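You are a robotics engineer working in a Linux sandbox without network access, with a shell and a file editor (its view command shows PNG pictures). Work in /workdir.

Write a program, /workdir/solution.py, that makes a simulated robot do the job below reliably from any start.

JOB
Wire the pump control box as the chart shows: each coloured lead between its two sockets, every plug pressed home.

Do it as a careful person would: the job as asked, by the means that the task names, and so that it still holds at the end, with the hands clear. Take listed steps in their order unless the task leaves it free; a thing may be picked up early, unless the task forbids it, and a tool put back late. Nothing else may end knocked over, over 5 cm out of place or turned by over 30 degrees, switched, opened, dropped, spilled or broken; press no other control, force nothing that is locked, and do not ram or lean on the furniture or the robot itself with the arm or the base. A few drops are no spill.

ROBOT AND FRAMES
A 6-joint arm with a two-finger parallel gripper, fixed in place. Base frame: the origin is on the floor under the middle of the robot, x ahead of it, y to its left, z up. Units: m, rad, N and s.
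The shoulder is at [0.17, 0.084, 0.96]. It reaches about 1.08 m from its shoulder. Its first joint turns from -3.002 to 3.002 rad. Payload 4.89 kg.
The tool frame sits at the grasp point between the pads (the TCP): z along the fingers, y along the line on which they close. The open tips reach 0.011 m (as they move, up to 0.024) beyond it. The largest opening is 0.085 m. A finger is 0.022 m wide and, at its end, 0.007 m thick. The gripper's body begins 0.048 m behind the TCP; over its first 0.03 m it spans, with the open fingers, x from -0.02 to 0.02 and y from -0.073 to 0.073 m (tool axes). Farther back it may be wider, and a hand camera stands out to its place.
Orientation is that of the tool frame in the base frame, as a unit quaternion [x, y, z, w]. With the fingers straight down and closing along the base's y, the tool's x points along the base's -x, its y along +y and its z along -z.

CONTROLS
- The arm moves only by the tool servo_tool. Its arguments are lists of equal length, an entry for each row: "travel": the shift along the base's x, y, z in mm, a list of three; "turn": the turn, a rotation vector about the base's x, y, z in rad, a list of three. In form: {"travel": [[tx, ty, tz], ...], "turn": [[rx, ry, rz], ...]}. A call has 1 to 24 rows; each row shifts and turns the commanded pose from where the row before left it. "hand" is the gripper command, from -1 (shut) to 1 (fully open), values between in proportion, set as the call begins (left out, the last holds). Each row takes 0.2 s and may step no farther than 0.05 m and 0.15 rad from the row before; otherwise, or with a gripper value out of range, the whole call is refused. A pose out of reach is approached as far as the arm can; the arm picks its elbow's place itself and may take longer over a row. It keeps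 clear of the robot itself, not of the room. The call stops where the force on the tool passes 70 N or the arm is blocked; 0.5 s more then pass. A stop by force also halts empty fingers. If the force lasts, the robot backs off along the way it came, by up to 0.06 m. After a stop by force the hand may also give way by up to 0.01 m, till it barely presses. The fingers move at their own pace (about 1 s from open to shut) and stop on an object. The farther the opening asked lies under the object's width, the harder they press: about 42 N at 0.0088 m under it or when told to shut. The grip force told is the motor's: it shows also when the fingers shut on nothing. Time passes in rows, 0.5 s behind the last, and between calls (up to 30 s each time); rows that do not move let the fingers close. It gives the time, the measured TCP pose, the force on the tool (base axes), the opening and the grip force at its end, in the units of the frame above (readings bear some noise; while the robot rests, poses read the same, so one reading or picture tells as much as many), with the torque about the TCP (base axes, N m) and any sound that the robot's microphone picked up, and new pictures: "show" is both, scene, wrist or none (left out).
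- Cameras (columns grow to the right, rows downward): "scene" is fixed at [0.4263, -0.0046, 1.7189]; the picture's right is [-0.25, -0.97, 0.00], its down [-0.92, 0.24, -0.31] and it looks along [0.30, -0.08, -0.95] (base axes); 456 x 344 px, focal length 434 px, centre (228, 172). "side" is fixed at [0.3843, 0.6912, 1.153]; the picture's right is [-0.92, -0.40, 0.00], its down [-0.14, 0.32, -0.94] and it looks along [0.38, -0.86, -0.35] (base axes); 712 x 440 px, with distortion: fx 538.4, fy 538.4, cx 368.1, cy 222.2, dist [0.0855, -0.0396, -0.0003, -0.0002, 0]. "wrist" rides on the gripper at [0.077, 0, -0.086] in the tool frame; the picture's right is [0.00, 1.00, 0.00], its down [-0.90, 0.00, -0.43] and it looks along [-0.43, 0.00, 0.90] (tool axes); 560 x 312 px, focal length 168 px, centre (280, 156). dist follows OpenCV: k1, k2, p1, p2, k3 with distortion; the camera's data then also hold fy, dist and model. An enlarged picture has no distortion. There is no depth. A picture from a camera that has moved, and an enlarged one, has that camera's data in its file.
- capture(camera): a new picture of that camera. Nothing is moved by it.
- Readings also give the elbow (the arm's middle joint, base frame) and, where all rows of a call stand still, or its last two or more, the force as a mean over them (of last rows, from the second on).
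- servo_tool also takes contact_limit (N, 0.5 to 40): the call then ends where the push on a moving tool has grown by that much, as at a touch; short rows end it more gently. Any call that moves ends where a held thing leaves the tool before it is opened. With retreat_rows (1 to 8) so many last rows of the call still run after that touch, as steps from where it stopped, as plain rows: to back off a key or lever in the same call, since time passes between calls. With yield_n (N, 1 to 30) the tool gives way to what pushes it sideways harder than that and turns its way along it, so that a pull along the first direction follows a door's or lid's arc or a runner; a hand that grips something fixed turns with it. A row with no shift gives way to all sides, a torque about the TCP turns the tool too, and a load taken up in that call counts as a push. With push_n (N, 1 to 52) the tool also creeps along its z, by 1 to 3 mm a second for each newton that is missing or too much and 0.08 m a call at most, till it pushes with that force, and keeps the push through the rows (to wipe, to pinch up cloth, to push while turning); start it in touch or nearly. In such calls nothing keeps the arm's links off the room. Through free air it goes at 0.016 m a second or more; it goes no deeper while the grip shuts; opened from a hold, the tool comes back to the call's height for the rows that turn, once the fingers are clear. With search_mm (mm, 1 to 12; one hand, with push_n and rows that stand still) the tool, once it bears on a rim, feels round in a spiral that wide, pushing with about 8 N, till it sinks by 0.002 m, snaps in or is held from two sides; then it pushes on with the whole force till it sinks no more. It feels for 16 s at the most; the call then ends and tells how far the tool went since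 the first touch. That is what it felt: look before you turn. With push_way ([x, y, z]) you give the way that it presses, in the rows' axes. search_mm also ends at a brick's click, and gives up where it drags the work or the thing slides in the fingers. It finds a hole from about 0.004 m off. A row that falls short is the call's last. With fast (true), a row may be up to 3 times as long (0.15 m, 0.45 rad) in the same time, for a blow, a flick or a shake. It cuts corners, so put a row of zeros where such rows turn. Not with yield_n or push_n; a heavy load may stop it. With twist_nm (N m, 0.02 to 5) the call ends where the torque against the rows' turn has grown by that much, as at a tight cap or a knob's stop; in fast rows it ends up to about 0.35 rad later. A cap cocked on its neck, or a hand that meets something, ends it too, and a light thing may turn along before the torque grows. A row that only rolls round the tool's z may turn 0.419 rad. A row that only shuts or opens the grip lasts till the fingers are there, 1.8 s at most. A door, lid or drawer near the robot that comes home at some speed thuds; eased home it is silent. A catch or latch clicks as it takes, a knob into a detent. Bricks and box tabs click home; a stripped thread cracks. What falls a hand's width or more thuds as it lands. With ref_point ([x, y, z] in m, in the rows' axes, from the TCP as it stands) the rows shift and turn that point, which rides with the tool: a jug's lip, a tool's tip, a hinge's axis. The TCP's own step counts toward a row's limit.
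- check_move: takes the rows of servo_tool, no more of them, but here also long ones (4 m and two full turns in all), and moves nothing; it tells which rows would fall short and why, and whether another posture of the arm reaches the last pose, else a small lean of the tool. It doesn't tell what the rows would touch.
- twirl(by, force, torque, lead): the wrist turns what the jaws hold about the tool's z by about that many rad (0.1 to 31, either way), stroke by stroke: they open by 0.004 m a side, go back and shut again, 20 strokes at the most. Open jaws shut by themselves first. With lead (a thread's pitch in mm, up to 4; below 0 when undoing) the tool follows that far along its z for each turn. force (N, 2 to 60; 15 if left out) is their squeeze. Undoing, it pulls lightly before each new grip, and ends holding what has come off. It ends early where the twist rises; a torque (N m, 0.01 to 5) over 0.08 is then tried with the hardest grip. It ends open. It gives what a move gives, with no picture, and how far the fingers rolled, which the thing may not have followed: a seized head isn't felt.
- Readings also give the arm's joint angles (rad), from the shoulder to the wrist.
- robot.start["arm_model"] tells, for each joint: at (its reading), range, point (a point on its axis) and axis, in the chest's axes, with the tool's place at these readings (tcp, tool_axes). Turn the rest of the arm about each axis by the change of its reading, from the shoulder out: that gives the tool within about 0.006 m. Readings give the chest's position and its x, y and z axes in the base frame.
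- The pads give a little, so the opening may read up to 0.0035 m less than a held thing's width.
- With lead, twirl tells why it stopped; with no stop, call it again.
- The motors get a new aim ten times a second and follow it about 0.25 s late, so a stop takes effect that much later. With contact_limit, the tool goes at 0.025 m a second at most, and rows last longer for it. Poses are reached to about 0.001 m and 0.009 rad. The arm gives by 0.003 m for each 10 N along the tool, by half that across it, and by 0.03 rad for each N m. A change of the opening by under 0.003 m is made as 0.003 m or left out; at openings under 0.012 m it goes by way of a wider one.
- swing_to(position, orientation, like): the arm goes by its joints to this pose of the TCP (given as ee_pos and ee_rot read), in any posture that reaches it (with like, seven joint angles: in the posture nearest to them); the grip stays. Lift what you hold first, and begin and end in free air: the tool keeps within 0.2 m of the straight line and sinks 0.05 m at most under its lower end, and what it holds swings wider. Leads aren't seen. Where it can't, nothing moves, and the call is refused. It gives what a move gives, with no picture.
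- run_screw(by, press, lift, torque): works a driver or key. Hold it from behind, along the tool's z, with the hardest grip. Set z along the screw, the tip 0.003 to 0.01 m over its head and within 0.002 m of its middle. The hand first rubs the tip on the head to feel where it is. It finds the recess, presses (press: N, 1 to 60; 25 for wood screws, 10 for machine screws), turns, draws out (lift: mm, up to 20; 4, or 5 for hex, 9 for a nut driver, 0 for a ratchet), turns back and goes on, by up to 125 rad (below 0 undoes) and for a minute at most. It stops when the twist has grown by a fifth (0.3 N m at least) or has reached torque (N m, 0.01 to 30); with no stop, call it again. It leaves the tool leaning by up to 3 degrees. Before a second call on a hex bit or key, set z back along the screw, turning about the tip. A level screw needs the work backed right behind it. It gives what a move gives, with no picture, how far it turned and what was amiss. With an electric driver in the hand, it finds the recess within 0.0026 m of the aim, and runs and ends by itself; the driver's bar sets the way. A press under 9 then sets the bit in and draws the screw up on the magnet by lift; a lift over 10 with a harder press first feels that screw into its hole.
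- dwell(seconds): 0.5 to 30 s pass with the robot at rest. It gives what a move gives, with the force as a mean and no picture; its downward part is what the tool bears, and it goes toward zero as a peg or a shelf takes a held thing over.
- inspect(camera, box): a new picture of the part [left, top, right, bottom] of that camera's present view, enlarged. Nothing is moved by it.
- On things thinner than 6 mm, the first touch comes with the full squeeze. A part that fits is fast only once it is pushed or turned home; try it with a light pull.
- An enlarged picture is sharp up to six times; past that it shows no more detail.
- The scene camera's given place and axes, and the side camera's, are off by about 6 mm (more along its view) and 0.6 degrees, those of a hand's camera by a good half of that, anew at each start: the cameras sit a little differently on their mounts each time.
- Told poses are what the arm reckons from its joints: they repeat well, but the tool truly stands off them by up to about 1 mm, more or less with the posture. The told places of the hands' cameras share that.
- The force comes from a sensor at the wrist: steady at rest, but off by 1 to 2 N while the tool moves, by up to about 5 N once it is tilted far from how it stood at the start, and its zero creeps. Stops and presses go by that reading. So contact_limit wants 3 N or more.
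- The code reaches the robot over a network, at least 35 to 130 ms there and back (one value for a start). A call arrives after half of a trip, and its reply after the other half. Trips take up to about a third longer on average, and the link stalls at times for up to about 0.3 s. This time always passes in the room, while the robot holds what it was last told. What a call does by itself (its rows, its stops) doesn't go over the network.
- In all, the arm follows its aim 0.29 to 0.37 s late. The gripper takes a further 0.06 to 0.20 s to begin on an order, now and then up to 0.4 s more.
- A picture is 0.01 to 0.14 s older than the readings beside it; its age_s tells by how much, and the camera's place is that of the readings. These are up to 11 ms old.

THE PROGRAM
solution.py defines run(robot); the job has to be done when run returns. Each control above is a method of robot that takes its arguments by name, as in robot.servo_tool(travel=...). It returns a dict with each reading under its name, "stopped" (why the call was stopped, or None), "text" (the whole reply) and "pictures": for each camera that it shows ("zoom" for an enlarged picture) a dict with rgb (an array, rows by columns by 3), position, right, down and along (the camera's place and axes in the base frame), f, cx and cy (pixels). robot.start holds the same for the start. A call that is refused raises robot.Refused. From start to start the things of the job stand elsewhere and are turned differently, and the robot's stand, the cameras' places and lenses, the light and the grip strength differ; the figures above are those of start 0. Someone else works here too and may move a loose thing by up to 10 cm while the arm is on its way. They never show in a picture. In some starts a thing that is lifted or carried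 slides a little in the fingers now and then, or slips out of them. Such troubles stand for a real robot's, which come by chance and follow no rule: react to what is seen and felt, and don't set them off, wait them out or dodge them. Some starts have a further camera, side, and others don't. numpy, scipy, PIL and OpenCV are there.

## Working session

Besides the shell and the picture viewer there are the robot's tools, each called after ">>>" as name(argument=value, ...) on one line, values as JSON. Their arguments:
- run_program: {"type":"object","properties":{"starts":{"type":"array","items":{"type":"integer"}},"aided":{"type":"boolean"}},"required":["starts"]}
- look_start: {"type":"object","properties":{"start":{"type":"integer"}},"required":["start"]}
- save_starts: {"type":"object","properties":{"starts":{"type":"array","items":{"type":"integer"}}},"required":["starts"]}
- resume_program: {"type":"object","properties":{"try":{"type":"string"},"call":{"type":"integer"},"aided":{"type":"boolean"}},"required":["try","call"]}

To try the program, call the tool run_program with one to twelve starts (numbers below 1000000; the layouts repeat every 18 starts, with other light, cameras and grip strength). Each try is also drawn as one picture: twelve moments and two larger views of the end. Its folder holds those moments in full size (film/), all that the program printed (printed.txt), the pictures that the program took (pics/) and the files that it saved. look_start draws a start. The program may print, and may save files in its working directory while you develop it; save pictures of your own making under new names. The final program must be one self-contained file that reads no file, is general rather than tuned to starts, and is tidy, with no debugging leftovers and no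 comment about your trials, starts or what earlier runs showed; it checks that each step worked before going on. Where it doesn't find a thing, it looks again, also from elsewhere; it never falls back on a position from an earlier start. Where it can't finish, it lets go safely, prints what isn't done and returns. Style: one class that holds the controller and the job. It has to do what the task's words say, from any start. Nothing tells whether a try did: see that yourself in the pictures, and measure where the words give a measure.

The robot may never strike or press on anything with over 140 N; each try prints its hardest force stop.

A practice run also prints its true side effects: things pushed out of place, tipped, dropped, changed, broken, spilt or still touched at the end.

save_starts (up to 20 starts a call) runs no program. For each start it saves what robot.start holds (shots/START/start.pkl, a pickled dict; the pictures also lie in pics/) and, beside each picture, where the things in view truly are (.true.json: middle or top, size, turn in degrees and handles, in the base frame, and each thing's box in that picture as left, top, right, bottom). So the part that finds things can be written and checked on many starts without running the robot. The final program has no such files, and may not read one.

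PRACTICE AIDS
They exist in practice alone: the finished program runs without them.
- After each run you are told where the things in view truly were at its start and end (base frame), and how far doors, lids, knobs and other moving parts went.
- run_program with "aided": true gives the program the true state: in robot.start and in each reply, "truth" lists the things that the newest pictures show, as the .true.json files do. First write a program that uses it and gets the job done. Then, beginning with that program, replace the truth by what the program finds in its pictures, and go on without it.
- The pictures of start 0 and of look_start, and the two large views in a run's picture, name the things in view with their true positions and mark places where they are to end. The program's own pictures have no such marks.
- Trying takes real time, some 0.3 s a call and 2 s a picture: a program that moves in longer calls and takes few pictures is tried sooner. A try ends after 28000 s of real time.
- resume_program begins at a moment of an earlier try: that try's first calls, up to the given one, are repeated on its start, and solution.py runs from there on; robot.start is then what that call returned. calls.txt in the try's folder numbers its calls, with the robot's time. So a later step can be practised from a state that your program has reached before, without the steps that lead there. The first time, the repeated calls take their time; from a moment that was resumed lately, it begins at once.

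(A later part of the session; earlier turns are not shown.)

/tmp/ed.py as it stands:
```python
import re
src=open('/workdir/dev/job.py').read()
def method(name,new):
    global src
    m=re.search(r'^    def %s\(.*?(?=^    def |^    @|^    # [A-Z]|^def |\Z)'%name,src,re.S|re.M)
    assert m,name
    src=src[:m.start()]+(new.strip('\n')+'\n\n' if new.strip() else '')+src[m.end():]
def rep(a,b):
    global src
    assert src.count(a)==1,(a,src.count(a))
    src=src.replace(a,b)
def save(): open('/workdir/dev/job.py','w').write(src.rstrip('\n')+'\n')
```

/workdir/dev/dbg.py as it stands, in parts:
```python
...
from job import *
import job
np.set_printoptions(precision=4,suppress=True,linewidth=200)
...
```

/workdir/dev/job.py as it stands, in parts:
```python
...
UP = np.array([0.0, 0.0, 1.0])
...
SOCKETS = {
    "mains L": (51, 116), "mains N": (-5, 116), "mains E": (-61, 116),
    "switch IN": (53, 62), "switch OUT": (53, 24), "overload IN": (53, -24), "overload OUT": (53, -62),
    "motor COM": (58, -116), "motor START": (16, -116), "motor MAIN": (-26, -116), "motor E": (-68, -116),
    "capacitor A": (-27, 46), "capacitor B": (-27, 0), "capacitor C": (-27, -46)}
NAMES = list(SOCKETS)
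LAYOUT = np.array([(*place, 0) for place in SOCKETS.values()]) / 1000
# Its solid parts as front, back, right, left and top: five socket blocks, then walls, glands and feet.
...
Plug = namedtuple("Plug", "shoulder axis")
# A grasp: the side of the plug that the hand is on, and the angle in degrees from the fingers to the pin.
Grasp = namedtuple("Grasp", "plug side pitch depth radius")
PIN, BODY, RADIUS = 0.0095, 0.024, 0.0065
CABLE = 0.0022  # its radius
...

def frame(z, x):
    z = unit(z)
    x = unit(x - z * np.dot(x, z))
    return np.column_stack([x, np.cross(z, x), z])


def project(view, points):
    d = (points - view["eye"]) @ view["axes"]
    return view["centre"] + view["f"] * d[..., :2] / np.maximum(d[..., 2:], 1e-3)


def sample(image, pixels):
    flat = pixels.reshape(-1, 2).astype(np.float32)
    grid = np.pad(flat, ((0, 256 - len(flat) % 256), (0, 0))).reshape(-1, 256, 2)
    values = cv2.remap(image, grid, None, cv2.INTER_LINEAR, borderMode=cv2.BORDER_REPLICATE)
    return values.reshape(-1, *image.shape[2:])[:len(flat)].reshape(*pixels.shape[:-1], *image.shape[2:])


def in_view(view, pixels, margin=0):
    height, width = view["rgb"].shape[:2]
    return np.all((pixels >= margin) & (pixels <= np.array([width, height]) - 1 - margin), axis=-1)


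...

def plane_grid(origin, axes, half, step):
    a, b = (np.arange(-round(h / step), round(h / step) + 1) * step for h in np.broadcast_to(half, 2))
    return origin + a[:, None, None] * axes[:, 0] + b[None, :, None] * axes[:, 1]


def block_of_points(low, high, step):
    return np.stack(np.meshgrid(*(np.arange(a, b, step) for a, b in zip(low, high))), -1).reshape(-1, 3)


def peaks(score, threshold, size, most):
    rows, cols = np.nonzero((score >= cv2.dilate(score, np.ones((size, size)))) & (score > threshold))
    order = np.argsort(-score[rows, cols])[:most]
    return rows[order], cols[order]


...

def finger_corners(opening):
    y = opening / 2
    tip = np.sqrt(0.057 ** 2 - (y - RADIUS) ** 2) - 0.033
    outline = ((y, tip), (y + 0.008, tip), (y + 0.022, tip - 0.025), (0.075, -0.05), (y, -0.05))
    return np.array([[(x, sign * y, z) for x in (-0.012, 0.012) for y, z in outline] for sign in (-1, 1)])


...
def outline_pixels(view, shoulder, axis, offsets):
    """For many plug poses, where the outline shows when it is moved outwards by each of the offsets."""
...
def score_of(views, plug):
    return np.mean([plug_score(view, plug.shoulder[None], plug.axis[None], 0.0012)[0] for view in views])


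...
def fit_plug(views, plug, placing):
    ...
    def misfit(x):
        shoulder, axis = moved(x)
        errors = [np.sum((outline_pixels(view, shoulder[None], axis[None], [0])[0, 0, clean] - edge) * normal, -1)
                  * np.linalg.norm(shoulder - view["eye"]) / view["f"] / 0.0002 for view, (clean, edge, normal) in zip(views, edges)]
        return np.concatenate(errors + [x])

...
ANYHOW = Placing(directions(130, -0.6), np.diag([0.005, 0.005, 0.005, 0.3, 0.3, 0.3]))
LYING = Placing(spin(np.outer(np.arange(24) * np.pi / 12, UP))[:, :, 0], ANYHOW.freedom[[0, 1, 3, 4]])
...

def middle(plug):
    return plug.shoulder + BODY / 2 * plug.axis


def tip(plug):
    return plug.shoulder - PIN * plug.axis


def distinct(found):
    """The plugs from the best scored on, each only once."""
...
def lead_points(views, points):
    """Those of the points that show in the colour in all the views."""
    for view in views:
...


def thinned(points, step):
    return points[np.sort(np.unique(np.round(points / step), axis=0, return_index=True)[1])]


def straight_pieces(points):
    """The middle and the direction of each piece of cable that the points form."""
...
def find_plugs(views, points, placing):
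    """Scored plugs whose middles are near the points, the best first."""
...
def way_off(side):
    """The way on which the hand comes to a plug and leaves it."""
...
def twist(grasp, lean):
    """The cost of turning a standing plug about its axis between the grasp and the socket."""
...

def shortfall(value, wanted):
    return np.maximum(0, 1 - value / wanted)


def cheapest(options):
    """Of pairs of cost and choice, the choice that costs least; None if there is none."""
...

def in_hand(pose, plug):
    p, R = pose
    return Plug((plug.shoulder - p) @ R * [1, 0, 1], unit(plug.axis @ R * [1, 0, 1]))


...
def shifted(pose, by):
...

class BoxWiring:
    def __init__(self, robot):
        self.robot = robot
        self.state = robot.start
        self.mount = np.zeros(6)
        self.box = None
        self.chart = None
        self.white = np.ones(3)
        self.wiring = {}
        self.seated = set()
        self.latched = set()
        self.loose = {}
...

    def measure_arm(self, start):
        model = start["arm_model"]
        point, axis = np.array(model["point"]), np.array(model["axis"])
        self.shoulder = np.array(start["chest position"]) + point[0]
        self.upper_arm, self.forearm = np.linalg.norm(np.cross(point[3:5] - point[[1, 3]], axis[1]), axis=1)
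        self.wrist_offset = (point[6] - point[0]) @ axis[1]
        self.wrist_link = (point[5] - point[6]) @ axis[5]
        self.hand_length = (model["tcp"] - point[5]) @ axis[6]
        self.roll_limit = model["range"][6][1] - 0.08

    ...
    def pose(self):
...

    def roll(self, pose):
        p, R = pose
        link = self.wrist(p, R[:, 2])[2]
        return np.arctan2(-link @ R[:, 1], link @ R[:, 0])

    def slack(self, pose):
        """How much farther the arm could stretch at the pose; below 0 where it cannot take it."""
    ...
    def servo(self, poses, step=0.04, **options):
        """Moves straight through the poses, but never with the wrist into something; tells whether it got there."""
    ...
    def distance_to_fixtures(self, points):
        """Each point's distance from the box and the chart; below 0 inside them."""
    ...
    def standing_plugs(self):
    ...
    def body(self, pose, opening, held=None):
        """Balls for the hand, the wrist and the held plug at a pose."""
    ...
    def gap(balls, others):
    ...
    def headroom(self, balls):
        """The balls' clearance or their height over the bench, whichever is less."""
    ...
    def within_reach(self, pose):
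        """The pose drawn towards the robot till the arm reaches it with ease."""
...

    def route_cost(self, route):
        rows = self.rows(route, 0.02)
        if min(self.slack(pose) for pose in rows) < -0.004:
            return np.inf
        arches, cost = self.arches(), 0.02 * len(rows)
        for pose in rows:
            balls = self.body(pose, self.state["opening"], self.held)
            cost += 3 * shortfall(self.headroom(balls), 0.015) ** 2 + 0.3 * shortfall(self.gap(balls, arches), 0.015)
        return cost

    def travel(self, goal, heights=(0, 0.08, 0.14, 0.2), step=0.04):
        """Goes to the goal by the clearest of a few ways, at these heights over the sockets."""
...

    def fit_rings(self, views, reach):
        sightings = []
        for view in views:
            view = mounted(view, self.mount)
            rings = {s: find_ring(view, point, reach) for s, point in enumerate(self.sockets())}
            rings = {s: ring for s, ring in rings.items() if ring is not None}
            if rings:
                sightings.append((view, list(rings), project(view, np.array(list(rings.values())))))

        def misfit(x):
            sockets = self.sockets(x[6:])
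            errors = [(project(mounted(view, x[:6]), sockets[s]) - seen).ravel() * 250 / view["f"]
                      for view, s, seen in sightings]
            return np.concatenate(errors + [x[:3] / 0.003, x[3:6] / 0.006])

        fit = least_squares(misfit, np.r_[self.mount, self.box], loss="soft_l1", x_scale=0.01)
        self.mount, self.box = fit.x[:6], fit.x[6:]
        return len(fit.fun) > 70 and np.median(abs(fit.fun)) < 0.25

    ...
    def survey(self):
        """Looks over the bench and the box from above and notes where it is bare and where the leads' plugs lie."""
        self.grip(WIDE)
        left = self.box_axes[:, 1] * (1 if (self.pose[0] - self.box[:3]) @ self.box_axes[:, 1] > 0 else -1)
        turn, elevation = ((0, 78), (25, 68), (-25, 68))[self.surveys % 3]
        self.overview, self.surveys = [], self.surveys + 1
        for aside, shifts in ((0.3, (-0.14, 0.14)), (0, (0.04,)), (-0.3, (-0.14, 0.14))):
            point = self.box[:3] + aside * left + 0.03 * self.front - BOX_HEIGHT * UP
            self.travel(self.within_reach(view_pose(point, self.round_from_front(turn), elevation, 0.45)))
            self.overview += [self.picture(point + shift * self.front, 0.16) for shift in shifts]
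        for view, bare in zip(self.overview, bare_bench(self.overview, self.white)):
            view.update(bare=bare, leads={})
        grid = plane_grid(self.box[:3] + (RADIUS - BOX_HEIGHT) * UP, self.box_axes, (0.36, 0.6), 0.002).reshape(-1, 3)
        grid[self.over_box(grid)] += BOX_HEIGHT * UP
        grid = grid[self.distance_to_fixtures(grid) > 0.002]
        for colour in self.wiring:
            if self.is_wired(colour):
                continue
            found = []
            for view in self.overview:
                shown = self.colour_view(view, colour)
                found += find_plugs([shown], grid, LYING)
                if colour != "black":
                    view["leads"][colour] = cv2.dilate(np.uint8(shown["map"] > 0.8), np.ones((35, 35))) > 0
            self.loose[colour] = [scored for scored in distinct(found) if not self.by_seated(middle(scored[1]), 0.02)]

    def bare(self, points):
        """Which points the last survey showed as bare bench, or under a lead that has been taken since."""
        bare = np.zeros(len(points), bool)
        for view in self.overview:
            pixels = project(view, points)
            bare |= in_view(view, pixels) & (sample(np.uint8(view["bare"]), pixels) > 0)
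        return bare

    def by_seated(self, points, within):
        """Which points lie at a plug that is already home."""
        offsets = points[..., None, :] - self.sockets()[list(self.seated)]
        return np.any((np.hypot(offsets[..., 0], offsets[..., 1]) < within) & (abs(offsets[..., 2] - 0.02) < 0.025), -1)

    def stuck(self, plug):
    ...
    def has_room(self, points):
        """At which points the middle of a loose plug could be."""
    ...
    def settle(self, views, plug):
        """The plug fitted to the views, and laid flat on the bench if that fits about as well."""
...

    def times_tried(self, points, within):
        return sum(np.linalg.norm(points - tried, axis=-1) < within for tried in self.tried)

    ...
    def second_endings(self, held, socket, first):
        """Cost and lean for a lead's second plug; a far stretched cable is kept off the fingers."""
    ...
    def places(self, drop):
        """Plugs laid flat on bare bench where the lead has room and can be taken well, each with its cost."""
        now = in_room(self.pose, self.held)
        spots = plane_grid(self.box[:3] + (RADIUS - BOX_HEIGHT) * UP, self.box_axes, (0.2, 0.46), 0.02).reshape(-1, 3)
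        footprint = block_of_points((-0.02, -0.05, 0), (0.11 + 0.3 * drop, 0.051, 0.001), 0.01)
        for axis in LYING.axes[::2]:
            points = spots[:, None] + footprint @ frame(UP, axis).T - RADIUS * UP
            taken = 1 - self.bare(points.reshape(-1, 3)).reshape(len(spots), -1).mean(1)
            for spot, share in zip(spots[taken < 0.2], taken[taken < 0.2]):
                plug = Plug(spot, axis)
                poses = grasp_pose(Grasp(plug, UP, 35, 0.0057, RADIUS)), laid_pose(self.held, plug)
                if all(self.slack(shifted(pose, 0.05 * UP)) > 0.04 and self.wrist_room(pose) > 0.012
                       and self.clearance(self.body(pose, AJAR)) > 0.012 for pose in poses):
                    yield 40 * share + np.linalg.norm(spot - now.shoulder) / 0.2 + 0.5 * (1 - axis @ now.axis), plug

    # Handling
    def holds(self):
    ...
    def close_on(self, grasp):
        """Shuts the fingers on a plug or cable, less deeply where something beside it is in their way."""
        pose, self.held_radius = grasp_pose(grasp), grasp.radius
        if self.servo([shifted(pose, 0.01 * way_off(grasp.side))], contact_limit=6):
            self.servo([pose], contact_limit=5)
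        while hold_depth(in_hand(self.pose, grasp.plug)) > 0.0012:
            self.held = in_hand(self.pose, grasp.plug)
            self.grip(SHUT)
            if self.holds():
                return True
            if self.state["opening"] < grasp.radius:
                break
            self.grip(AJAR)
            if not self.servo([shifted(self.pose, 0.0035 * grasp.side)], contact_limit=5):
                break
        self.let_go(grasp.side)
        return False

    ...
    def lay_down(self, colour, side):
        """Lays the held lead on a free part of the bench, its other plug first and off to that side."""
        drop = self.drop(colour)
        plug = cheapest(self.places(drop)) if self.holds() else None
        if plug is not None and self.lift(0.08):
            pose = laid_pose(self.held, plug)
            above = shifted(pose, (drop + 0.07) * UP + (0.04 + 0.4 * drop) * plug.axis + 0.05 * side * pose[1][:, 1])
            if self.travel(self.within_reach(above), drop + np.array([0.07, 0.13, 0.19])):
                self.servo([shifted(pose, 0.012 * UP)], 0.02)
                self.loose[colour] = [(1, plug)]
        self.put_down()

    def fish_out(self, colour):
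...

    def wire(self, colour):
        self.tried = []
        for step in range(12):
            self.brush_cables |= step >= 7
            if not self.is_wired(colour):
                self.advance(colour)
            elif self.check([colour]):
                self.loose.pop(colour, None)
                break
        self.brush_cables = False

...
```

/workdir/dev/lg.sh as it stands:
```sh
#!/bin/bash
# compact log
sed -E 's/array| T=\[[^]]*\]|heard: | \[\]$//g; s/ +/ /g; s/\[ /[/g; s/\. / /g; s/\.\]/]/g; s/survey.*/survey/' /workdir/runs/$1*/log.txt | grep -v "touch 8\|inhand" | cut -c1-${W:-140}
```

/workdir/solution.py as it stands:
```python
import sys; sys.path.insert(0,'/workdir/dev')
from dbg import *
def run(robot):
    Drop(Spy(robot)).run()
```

```bash
cd /workdir; grep -c DROP runs/034_*/log.txt; W=125 dev/lg.sh 034_start13 | grep -v "put down\|^ beside" | head -150; grep -h -B2 -A2 "travel failed" runs/034_start1/log.txt | cut -c1-140
```

```text
runs/034_start1/log.txt:2
runs/034_start10/log.txt:0
runs/034_start13/log.txt:3
runs/034_start8/log.txt:1
#21 survey
== 034_start13_black call 21
#25 look black [130 -175 -36] (70, 50) ['1.04 (100 -178 -36|0.50 -0.87 0.00)', '1.04 (136 -157 -36|0.50 -0.87 0.00)']
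#31 take True [100 -178 -36] 75 30 5.9 0.012
#35 servo err 26.7 t=66.6 at=[120 -279.7 -35.5] F=[-2.0, -0.4, 0.7] open=0.012 stop=TOUCH
#37 laid (120 -280 -36|-0.50 -0.87 0.00) 1.0
#41 look black [114 -290 -36] (70, 50) ['1.06 (120 -280 -36|-0.54 -0.84 0.00)', '1.05 (164 -323 -36|-0.72 -0.69 0.00)']
#45 servo err 1.7 t=89.1 at=[105.7 -305 -19.1] F=[-4.4, -0.3, -1.0] open=0.0248 stop=TOUCH
#46 take True [120 -280 -36] 35 -33 4.0 0.012
#51 partner (([7., 29., -27]), ([-0.16, 0.16, 0.97]))
 seat motor COM 15 spot [54 -60 0]
#58 press 22 117.8 [59 -115.7 0.7] 21.6 ['snap']
#67 look black [54 -60 22] (22, 13) ['0.99 (53 -60 10|-0.10 -0.21 0.97)']
#72 take True [53 -60 10] 35 -5 6.0 0.0127
#74 DROP travel t=140.6 at=[52.7 -61.9 22.2] F=[-1.4, -1.5, -1.5] open=0.0127 stop=None
#76 travel failed [36.2 -62 50.7] 0.2939712192023062
#78 servo err 90.1 t=145.7 at=[52.9 -59.1 21.3] F=[-1.7, -1.1, -1.9] open=0.01 stop=TOUCH
#84 look black [52 -62 21] (22, 13) ['0.99 (55 -52 10|-0.15 -0.29 0.95)']
#89 take True [55 -52 10] 35 -28 5.1 0.0123
 seat overload OUT 0 spot [54 -60 0]
#94 press 22 172.8 [54 -61.8 0.2] 22.5 ['snap']
#102 rise True bla:0.6/0.9 bla:0.5/0.9
DONE black True 182.9
== 034_start13_red call 102
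#106 look red [28 255 -36] (70, 50) ['1.06 (23 236 -36|-0.50 0.87 0.00)', '1.06 (59 258 -36|-0.51 0.86 0.00)']
#111 take True [23 236 -36] 35 30 4.9 0.012
#116 partner (([11., -27., -28]), ([-0.17, -0.17, 0.97]))
 seat switch OUT 0 spot [63 -27 0]
#123 press 22 230.9 [53.6 24.2 0.6] 22.7 ['snap']
#131 look red [63 -27 22] (22, 13) ['0.99 (61 -27 10|0.07 0.12 0.99)']
#136 take True [61 -27 10] 35 -12 5.8 0.0127
 seat overload IN 0 spot [63 -27 0]
#141 press 22 259.5 [54.3 -23.8 -0 ] 21.2 ['snap']
#150 rise True red:-0.1/0.5 red:0.1/0.5
DONE red True 270.7
== 034_start13_brown call 150
#154 look brown [149 241 -36] (70, 50) ['1.06 (139 226 -36|-0.22 0.97 0.00)', '1.06 (180 235 -36|-0.22 0.98 0.00)']
#159 take True [139 226 -36] 35 13 5.9 0.012
#164 partner (([3., -30., -22]), ([-0.42, -0.08, 0.9 ]))
 seat mains L 0 spot [54 60 0]
#171 press 22 317.5 [52.2 115.1 9.4] 21.9
#177 press 22 326.1 [57.9 116.2 9.2] 21.8
#184 press 22 335.9 [49.6 116.7 8.5] 21.4
#192 servo err 24.8 t=353.8 at=[39.8 199.6 -34.1] F=[3.2, -0.2, -0.7] open=0.012 stop=TOUCH
#194 laid (40 200 -36|-0.00 1.00 0.00) -1.0
#198 look brown [40 212 -36] (70, 50) ['1.06 (114 224 -36|-0.43 0.90 0.00)', '1.06 (42 201 -36|-0.09 1.00 0.00)']
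#203 take True [114 224 -36] 35 25 5.7 0.012
#208 partner (([4., 30., -31]), ([-0.1 , 0.2 , 0.97]))
#209 DROP travel t=391.6 at=[49.4 86.4 147.2] F=[-1.9, -1.6, -0.7] open=0.012 stop=None
#211 travel failed [32.6 87.1 176.2] 0.27973494074405136
#213 laid (114 224 -36|-0.43 0.90 0.00) 1.0
#217 look brown [108 235 -36] (70, 50) ['1.02 (84 197 -36|1.00 -0.08 0.00)']
#222 take True [84 197 -36] 75 85 5.5 0.012
#226 servo err 27.4 t=424.9 at=[39.8 200 -35.1] F=[0.5, 0.4, -0.1] open=0.012 stop=TOUCH
#228 laid (40 200 -36|-0.00 1.00 0.00) 0.0
#232 look brown [40 212 -36] (70, 50) ['1.06 (95 205 -36|-0.11 0.99 0.00)', '1.06 (43 200 -36|-0.02 1.00 0.00)']
#237 take True [95 205 -36] 35 6 5.9 0.012
#242 partner (([6., 30., -31]), ([-0.13, 0.18, 0.97]))
 seat switch IN 0 spot [54 117 0]
#249 press 22 473.2 [53.5 62.3 0.5] 22.5 ['snap']
#258 look brown [54 117 22] (22, 13) ['1.00 (43 129 9|0.28 -0.27 0.92)']
#263 take True [43 129 9] 35 9 5.1 0.0127
 seat mains L 0 spot [54 117 0]
#268 press 22 502.2 [51.6 116 0.1] 21.6 ['snap']
#277 rise True bro:-0.2/0.3 bro:-0.1/0.2
DONE brown True 512.9
== 034_start13_orange call 277
#281 look orange [-17 -253 -36] (70, 50) ['1.06 (-29 -240 -36|-0.09 -1.00 0.00)', '1.05 (12 -243 -36|-0.08 -1.00 0.00)']
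#285 servo err 2.2 t=529.6 at=[-29.9 -268.3 -18.9] F=[-4.8, -0.4, 0.7] open=0.0252 stop=TOUCH
#286 take True [-29 -240 -36] 35 -5 3.5 0.012
#291 partner (([30., 22., -56]), ([0.41, 0.07, 0.91]))
 seat motor START 75 spot [-21 -48 0]
#298 press 22 559.8 [16.6 -115.1 1 ] 21.4 ['snap']
#306 look orange [-21 -48 22] (22, 13) ['0.95 (-18 -29 10|0.35 -0.33 0.88)']
#311 take True [-18 -29 10] 35 10 6.2 0.0127
 seat capacitor C 0 spot [-21 -48 0]
#316 press 22 590.0 [-26 -46.1 1 ] 22.6 ['snap']
#325 rise True ora:0.7/0.4 ora:0.8/0.7
DONE orange True 601.1
== 034_start13_blue call 325
#329 look blue [-58 252 -36] (70, 50) ['1.06 (-87 252 -36|0.21 0.98 0.00)', '1.04 (-48 236 -36|0.22 0.97 0.00)']
#334 take True [-48 236 -36] 75 -13 2.3 0.012
#338 servo err 29.4 t=633.2 at=[-39.2 240.2 -36.3] F=[0.8, 0.3, -1.0] open=0.012 stop=TOUCH
#340 laid (-40 240 -36|-0.00 1.00 0.00) 1.0
#344 look blue [-40 252 -36] (70, 50) ['1.03 (-47 241 -36|0.19 0.98 0.00)']
#349 take True [-47 241 -36] 75 -11 5.9 0.0123
#353 servo err 26.5 t=667.5 at=[-40.6 239.3 -35.6] F=[0.4, 0.3, -0.1] open=0.0123 stop=TOUCH
#355 laid (-40 240 -36|-0.00 1.00 0.00) 0.0
#359 look blue [-40 252 -36] (70, 50) ['1.03 (-41 240 -36|0.07 1.00 0.00)']
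#364 take True [-41 240 -36] 90 -4 1.6 0.012
#368 servo err 28.7 t=701.4 at=[-40 239.9 -35.7] F=[-0.1, 0.5, 0.6] open=0.012 stop=TOUCH
#370 laid (-40 240 -36|-0.00 1.00 0.00) 0.0
#374 look blue [-40 252 -36] (70, 50) ['1.06 (-41 240 -36|0.00 1.00 0.00)']
#374 FISH blue
 pieces 4 [(-40, 344, -35), (-44, 347, -35), (-51, 350, -36), (-90, 317, -37)]
#383 servo err 2.5 t=730.0 at=[-42.1 345.7 -14.2] F=[-1.0, 0.5, 1.5] open=0.0252 stop=TOUCH
#384 cable True (-31 337 -36|-0.79 0.62 0.01) 90 0.005 0.0036
#389 servo err 28.3 t=749.2 at=[-39.7 339.3 -35.2] F=[-0.7, 0.9, 1.0] open=0.0032 stop=TOUCH
#391 laid (-40 340 -36|-0.87 0.50 0.00) 0
#391 fished True
#395 look blue [-50 346 -36] (70, 50) ['1.06 (34 303 -36|-0.69 0.72 0.00)']
#400 take True [34 303 -36] 35 44 5.1 0.012
#406 partner (([20., 50., -86]), ([0.19, 0.04, 0.98]))
 seat capacitor A 0 spot [-6 117 0]
#413 press 22 801.4 [-27.2 46 0.6] 22.2 ['snap']
#422 look blue [-6 117 22] (22, 13)
#426 look blue [-6 117 22] (62, 45) ['0.71 (-36 162 -16|0.93 -0.26 0.26)']
#435 survey
#439 look blue [-18 156 -36] (70, 50) ['0.96 (-31 161 -30|0.68 -0.20 0.71)']
#439 FREE blue capacitor A
#443 look blue [-27 46 12] (22, 13) ['1.00 (-27 46 1|0.04 -0.00 1.00)']
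#449 take True [-27 46 1] 35 -82 5.8 0.0123
#450 servo err 0.8 t=862.3 at=[-26.4 45.4 70.2] F=[1.3, -0.2, -1.1] open=0.0123 stop=None ['pop']
#454 partner (([-38., 21., -92]), ([-0.08, 0.37, 0.93]))
 seat capacitor A -15 spot [-27 117 0]
#461 press 22 886.8 [-26.5 45.9 -0 ] 22.9 ['snap']
#470 look blue [-27 117 22] (22, 13) ['0.97 (-53 72 3|0.03 1.00 0.06)']
#475 take True [-53 72 3] 35 88 5.2 0.0123
 seat mains N 0 spot [-27 117 0]
#480 press 22 922.6 [-4.4 116.2 0.3] 19.8 ['snap']
#489 rise True blu:0.0/0.3 blu:-0.1/-0.0
DONE blue True 933.7
== 034_start13_purple call 489
#493 look purple [-164 -252 -36] (70, 50) ['1.06 (-136 -240 -36|-0.02 -1.00 0.00)', '1.06 (-178 -239 -36|-0.03 -1.00 0.00)']
#497 servo err 1.8 t=951.3 at=[-134.6 -268.4 -18.8] F=[-5.1, 0.2, -0.4] open=0.0248 stop=TOUCH
#498 take True [-136 -240 -36] 35 -1 4.0 0.012
#499 DROP lift t=954.0 at=[-134.3 -239.5 32.7] F=[-4.8, -0.8, -1.8] open=0.012 stop=None
#503 laid (-136 -240 -36|-0.02 -1.00 0.00) -1.0
#507 look purple [-150 -251 -36] (70, 50) ['1.06 (-178 -238 -36|0.09 -1.00 0.00)', '1.05 (-133 -237 -36|0.04 -1.00 0.00)']
#511 servo err 1.6 t=978.7 at=[-174.9 -267.2 -19 ] F=[-5.1, -0.4, -0.6] open=0.0248 stop=TOUCH
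#512 take True [-178 -238 -36] 35 5 4.0 0.012
#517 partner (([47., 13., -109]), ([0.07, -0.2 , 0.98]))
 seat motor MAIN 90 spot [-177 -69 -42]
#524 press 22 1012.0 [-25.5 -115.5 1.4] 21.8 ['snap']
#532 look purple [-177 -69 -20] (70, 50) ['0.99 (-145 -65 -34|0.65 0.19 0.73)']
#537 take True [-145 -65 -34] 35 -10 5.7 0.0127
 seat capacitor B 0 spot [-177 -69 -42]
#542 press 22 1042.0 [-26.8 -0.3 0.4] 22.6 ['snap']
#550 rise True pur:0.5/0.7 pur:0.5/1.4
DONE purple True 1052.1
== 034_start13_green call 550
#554 look green [-56 178 -36] (70, 50) ['1.06 (-70 165 -36|0.06 1.00 0.00)', '1.06 (-27 169 -36|0.10 1.00 0.00)']
#559 take True [-70 165 -36] 35 -4 6.4 0.012
#565 partner (([48., 20., -215]), ([-0.09, 0.06, 0.99]))
 seat mains E -90 spot [-186 48 -42]
#573 press 22 1107.9 [-61.6 116.5 0.9] 20.3 ['snap']
#581 look green [-186 48 -20] (70, 50) ['1.00 (-204 39 -36|0.91 -0.11 0.40)']
#586 take True [-204 39 -36] 35 35 5.6 0.0127
 seat motor E 75 spot [-186 48 -42]
#591 press 22 1139.4 [-67.6 -116 0.8] 21.1 ['snap']
#84  partner (array([  8.,  29., -29.]), array([-0.09,  0.19,  0.98])) []
#88   DROP travel t=158.2 at=[ 52.9 -23.1  16. ] F=[-0.8, -0.5, 0.7] T=[-0.03, 0.02, 0.04] open=0.012 stop=None []
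#90   travel failed [ 33.9 -24.   43.5] 0.371321142426698
#94    servo err 31.2 t=174.1 at=[-180.2 -159.9  -30.1] F=[-0.8, -2.5, 2.3] T=[-0.02, -0.11, -0.08] open=0.012 stop=TOUCH []
#96 put down t=177.8 at=[-180.5 -228.1    9.2] F=[0.5, -2.0, 2.0] T=[-0.05, 0.02, 0.04] open=0.0248 stop=None []
```

```bash
cd /workdir; cat > /tmp/e4.py <<'E'
exec(open('/tmp/ed.py').read())
rep('''            for view in self.overview:
                view["bare"] |= view["leads"].pop(colour, False)
''','''            self.vacate(colour)
''')
method('bare','''    def bare(self, points):
        """Which points the last survey showed as bare bench, or under a lead that has been taken since."""
        bare = np.zeros(len(points), bool)
        for view in self.overview:
            pixels = project(view, points)
            bare |= in_view(view, pixels) & (sample(np.uint8(view["bare"]), pixels) > 0)
        return bare

    def vacate(self, colour):
        """Counts the bench under a taken lead as bare, except where another lead lies too."""
        for view in self.overview:
            view["bare"] |= view["leads"].pop(colour, False) & ~np.any(list(view["leads"].values()), 0)
''')
rep('''                    yield 40 * share + np.linalg.norm(spot - now.shoulder) / 0.2 + 0.5 * (1 - axis @ now.axis), plug
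''','''                    effort = np.linalg.norm(spot - now.shoulder) / 0.2 + 0.5 * (1 - axis @ now.axis)
                    yield 40 * share + effort + self.times_tried(spot, 0.05), plug
''')
rep('''                self.loose[colour] = [(1, plug)]
''','''                self.loose[colour] = [(1, plug)]
                self.tried.append(plug.shoulder)
''')
rep('''0.01 * way_off(grasp.side))], contact_limit=6):
            self.servo([pose], contact_limit=5)''','''0.01 * way_off(grasp.side))], contact_limit=7):
            self.servo([pose], contact_limit=7)''')
save()
E
python3 /tmp/e4.py; grep -h -B1 "take True" runs/0[23]*/log.txt | grep -c "TOUCH"; grep -h -B1 "take True" runs/0[23]*/log.txt | grep "TOUCH" | sed -E 's/ T=.*//; s/ +/ /g' | tail -25; awk 'length>120{n++} length>130{m++} END{print n,m}' dev/job.py; awk 'length>120{print FNR": "length}' dev/job.py | tr '\n' ' '
```

```text
12
#30 servo err 3.7 t=49.7 at=[ 73.8 -273.1 -14.9] F=[1.9, 0.0, 3.7]
#188 servo err 1.6 t=325.1 at=[ -40.6 -216. -19.1] F=[-2.7, -3.2, 0.4]
#388 servo err 2.3 t=688.2 at=[-174.2 -5.9 -16.8] F=[-1.2, -3.2, -0.3]
#236 servo err 2.6 t=410.9 at=[-81.1 280.1 -15.8] F=[2.3, -0.5, 0.1]
#485 servo err 2.1 t=905.2 at=[-125.7 -89.9 11.7] F=[-0.2, -1.0, 1.5]
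#444 servo err 2.1 t=784.1 at=[-165.8 3.3 -16.5] F=[-1.5, -2.0, 0.5]
#443 servo err 3.3 t=830.3 at=[ -3.9 248. -11.9] F=[-0.3, 1.0, 1.2]
#471 servo err 1.4 t=841.7 at=[ -40.8 -216. -19.1] F=[-2.3, -4.0, -0.2]
#45 servo err 1.7 t=89.1 at=[ 105.7 -305. -19.1] F=[-4.4, -0.3, -1.0]
#285 servo err 2.2 t=529.6 at=[ -29.9 -268.3 -18.9] F=[-4.8, -0.4, 0.7]
#497 servo err 1.8 t=951.3 at=[-134.6 -268.4 -18.8] F=[-5.1, 0.2, -0.4]
#511 servo err 1.6 t=978.7 at=[-174.9 -267.2 -19. ] F=[-5.1, -0.4, -0.6]
13 2
173: 123 277: 133 291: 126 650: 121 731: 125 877: 123 888: 130 890: 131 934: 129 962: 121 1004: 124 1149: 128 1242: 122 
```

```bash
cd /workdir; awk 'length>120{print FNR": "$0}' dev/job.py; python3 - <<'E'
import ast,re
src=open('/workdir/dev/job.py').read(); t=ast.parse(src)
names=[n.name for n in ast.walk(t) if isinstance(n,ast.FunctionDef)]+[x.id for n in t.body if isinstance(n,ast.Assign) for tg in n.targets for x in ast.walk(tg) if isinstance(x,ast.Name)]
print([n for n in names if len(re.findall(r'\b'+n+r'\b',src))<2])
# unused locals / args
for f in ast.walk(t):
    if isinstance(f,ast.FunctionDef):
        st={n.id for n in ast.walk(f) if isinstance(n,ast.Name) and isinstance(n.ctx,ast.Store)}|{a.arg for a in f.args.args}
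        ld={n.id for n in ast.walk(f) if isinstance(n,ast.Name) and isinstance(n.ctx,ast.Load)}
        u=st-ld-{'_'}
        if u: print(f.name,u)
print([f.name for f in ast.walk(t) if isinstance(f,ast.FunctionDef) and not ast.get_docstring(f)])
import sys; sys.path.insert(0,'/workdir/dev')
from job import *
print(list(straight_pieces(np.zeros((0,3)))))
E
```

```text
173:         shown = np.maximum(0, np.log(0.42 * white.mean() / (rgb.mean(-1) + 1)) / 0.37) * np.clip((0.11 - own) / 0.05, 0, 1)
277:                   * np.linalg.norm(shoulder - view["eye"]) / view["f"] / 0.0002 for view, (clean, edge, normal) in zip(views, edges)]
291:     return np.column_stack([np.sqrt(1 - rise ** 2) * np.cos(2.39996 * k), np.sqrt(1 - rise ** 2) * np.sin(2.39996 * k), rise])
650:         return min((self.distance_to_fixtures(balls[:, :3]) - balls[:, 3]).min(), self.gap(balls, self.standing_plugs()))
731:         for aside, nearer, elevation in ((0, 0, 75), (0, 0, 58), (0.2, 0, 65), (-0.2, 0, 65), (0, 0.15, 65), (0, -0.15, 55)):
877:             if self.slack(pose) > 0 and self.headroom(self.body(pose, self.state["opening"])) > 0.02 and self.travel(pose):
888:         guesses = find_plugs(views, points, ANYHOW) + find_plugs(views, points[points[:, 2] < self.bench + RADIUS + 0.001], LYING)
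890:         found = distinct([(score_of(views, plug) + 0.06 * (plug.axis[2] == 0) - 0.12 * self.times_tried(middle(plug), 0.004), plug)
934:         points = lead_points(views, block_of_points((-0.13, -0.13, CABLE), (0.13, 0.13, 0.13), 0.002) + [*point[:2], self.bench])
962:         """How far the colour's plug stands out of the socket in each view that tells; infinite if the socket is open."""
1004:                 cost = abs(pitch - pitches[0]) / 20 + (depths[0] - depth) / 0.002 + 2 * self.times_tried(poses[0][0], 0.004)
1149:         return self.servo([shifted(self.pose, 0.012 * UP), self.within_reach(shifted(self.pose, height * UP))]) and self.holds()
1242:         lean = cheapest((cost + twist(grasp, lean), lean) for cost, lean in self.second_endings(self.held, socket, first))
['__init__', 'NAMES']
['unit', 'spin', 'frame', 'project', 'sample', 'in_view', 'plane_grid', 'block_of_points', 'peaks', 'finger_corners', 'colour_at', 'score_of', 'middle', 'tip', 'thinned', 'balls_at', 'plug_balls', 'shortfall', 'in_hand', 'in_room', 'shifted', 'run', 'moved', 'misfit', '__init__', 'measure_arm', 'pose', 'roll', 'stay', 'grip', 'box_axes', 'front', 'bench', 'sockets', 'standing_plugs', 'wrist_balls', 'gap', 'wrist_room', 'route_cost', 'colour_view', 'round_from_front', 'fit_rings', 'over_box', 'times_tried', 'holds', 'lift', 'is_wired', 'wire', 'run', 'misfit', 'in_reach']
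[]
```

```bash
cd /workdir; cat > /tmp/e5.py <<'E'
exec(open('/tmp/ed.py').read())
rep("NAMES = list(SOCKETS)\n","")
rep('''        shown = np.maximum(0, np.log(0.42 * white.mean() / (rgb.mean(-1) + 1)) / 0.37) * np.clip((0.11 - own) / 0.05, 0, 1)
''','''        darkness = np.log(0.42 * white.mean() / (rgb.mean(-1) + 1)) / 0.37
        shown = np.maximum(0, darkness) * np.clip((0.11 - own) / 0.05, 0, 1)
''')
rep('''        errors = [np.sum((outline_pixels(view, shoulder[None], axis[None], [0])[0, 0, clean] - edge) * normal, -1)
                  * np.linalg.norm(shoulder - view["eye"]) / view["f"] / 0.0002 for view, (clean, edge, normal) in zip(views, edges)]
''','''        errors = []
        for view, (clean, edge, normal) in zip(views, edges):
            off = outline_pixels(view, shoulder[None], axis[None], [0])[0, 0, clean] - edge
            errors.append(np.sum(off * normal, -1) * np.linalg.norm(shoulder - view["eye"]) / view["f"] / 0.0002)
''')
rep('''    return np.column_stack([np.sqrt(1 - rise ** 2) * np.cos(2.39996 * k), np.sqrt(1 - rise ** 2) * np.sin(2.39996 * k), rise])
''','''    out, golden_angles = np.sqrt(1 - rise ** 2), 2.39996 * k
    return np.column_stack([out * np.cos(golden_angles), out * np.sin(golden_angles), rise])
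''')
rep('''        return min((self.distance_to_fixtures(balls[:, :3]) - balls[:, 3]).min(), self.gap(balls, self.standing_plugs()))
''','''        to_fixtures = (self.distance_to_fixtures(balls[:, :3]) - balls[:, 3]).min()
        return min(to_fixtures, self.gap(balls, self.standing_plugs()))
''')
rep('''        for aside, nearer, elevation in ((0, 0, 75), (0, 0, 58), (0.2, 0, 65), (-0.2, 0, 65), (0, 0.15, 65), (0, -0.15, 55)):
''','''        looks = (0, 0, 75), (0, 0, 58), (0.2, 0, 65), (-0.2, 0, 65), (0, 0.15, 65), (0, -0.15, 55)
        for aside, nearer, elevation in looks:
''')
rep('''            if self.slack(pose) > 0 and self.headroom(self.body(pose, self.state["opening"])) > 0.02 and self.travel(pose):
''','''            possible = self.slack(pose) > 0 and self.headroom(self.body(pose, self.state["opening"])) > 0.02
            if possible and self.travel(pose):
''')
rep('''        guesses = find_plugs(views, points, ANYHOW) + find_plugs(views, points[points[:, 2] < self.bench + RADIUS + 0.001], LYING)
        plugs = [self.settle(views, plug) for score, plug in guesses if score > 0.35]
        found = distinct([(score_of(views, plug) + 0.06 * (plug.axis[2] == 0) - 0.12 * self.times_tried(middle(plug), 0.004), plug)
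                          for plug in plugs if self.has_room(middle(plug)[None]) and tip(plug)[2] > self.bench - 0.004])
        return [(score, plug) for i, (score, plug) in enumerate(found) if score > (0.8 if i else 0.45)], views
''','''        lowest = points[points[:, 2] < self.bench + RADIUS + 0.001]
        guesses, found = find_plugs(views, points, ANYHOW) + find_plugs(views, lowest, LYING), []
        for plug in [self.settle(views, plug) for score, plug in guesses if score > 0.35]:
            if self.has_room(middle(plug)[None]) and tip(plug)[2] > self.bench - 0.004:
                favour = 0.06 * (plug.axis[2] == 0) - 0.12 * self.times_tried(middle(plug), 0.004)
                found.append((score_of(views, plug) + favour, plug))
        return [(score, plug) for i, (score, plug) in enumerate(distinct(found)) if score > (0.8 if i else 0.45)], views
''')
rep('''        points = lead_points(views, block_of_points((-0.13, -0.13, CABLE), (0.13, 0.13, 0.13), 0.002) + [*point[:2], self.bench])
''','''        around = block_of_points((-0.13, -0.13, CABLE), (0.13, 0.13, 0.13), 0.002) + [*point[:2], self.bench]
        points = lead_points(views, around)
''')
rep('''"""How far the colour's plug stands out of the socket in each view that tells; infinite if the socket is open."""''','''"""How far the colour's plug stands out of the socket in each view that tells; infinite if it is open."""''')
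rep('''                cost = abs(pitch - pitches[0]) / 20 + (depths[0] - depth) / 0.002 + 2 * self.times_tried(poses[0][0], 0.004)
                yield cost + shortfall(room, 0.006) + shortfall(slack, 0.02) + 2 * shortfall(to_cables, 0.012), grasp
''','''                cost = abs(pitch - pitches[0]) / 20 + (depths[0] - depth) / 0.002
                cost += shortfall(room, 0.006) + shortfall(slack, 0.02) + 2 * shortfall(to_cables, 0.012)
                yield cost + 2 * self.times_tried(poses[0][0], 0.004), grasp
''')
rep('''        return self.servo([shifted(self.pose, 0.012 * UP), self.within_reach(shifted(self.pose, height * UP))]) and self.holds()
''','''        """Raises the hand, straight up at first; tells whether it still holds the lead."""
        way = [shifted(self.pose, 0.012 * UP), self.within_reach(shifted(self.pose, height * UP))]
        return self.servo(way) and self.holds()
''')
rep('''        lean = cheapest((cost + twist(grasp, lean), lean) for cost, lean in self.second_endings(self.held, socket, first))
''','''        endings = self.second_endings(self.held, socket, first)
        lean = cheapest((cost + twist(grasp, lean), lean) for cost, lean in endings)
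''')
rep('''# A grasp: the side of the plug that the hand is on, and the angle in degrees from the fingers to the pin.
''','''# A grasp: the side of the plug that the hand is on, the angle in degrees from the fingers to the pin,
# how far the pads reach beyond the plug's axis, and the radius of what they close on.
''')
def doc(head,text):
    ind=' '*(len(head)-len(head.lstrip())+4)
    rep('\n'+head+'\n','\n'+head+'\n'+ind+'"""'+text+'"""\n')
doc('def frame(z, x):',"Axes with this z, and an x as near to the given one as can be.")
doc('def plane_grid(origin, axes, half, step):',"Rows and columns of points in the plane of the first two axes.")
doc('def peaks(score, threshold, size, most):',"The rows and columns of the highest local maxima.")
doc('def finger_corners(opening):',"The corners of the two fingers, in tool axes.")
doc('def thinned(points, step):',"The first of the points in each cell of this size.")
doc('def shortfall(value, wanted):',"The share of what is wanted that the value lacks.")
doc('def in_hand(pose, plug):',"The plug in tool axes, as the closing fingers centre it.")
doc('def middle(plug):',"The middle of the plug's body.")
doc('def tip(plug):',"The end of the plug's pin.")
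doc('    def measure_arm(self, start):',"Takes the lengths of the arm's links from its model.")
doc('    def roll(self, pose):',"The angle of the last joint at the pose.")
doc('    def route_cost(self, route):',"Grows with a route's length and its nearness to things; infinite if it is out of reach.")
doc('    def fit_rings(self, views, reach):',"Refines the box's place and the camera's mount; tells whether enough rings fit them well.")
doc('    def times_tried(self, points, within):',"How many earlier attempts with this lead were made so near each point.")
doc('    def wire(self, colour):',"Works on a lead till both its plugs are seen to be home, for a limited number of steps.")
rep('''class BoxWiring:
''','''class BoxWiring:
    """Reads the chart, then takes each lead by a plug, seats that, and seats the other one."""

''')
save()
E
python3 /tmp/e5.py; sed -i 's/^import job$/import job\nNAMES=list(SOCKETS)/' dev/dbg.py; awk 'length>120{print FNR": "$0}' dev/job.py; cp dev/stub.py solution.py; cp dev/job.py dev/job_v6.py; python3 -c "
import sys; sys.path.insert(0,'dev'); import dbg"; cat solution.py
```

```text
import sys; sys.path.insert(0,'/workdir/dev')
from dbg import *
def run(robot):
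    Dbg(Spy(robot)).run()
```

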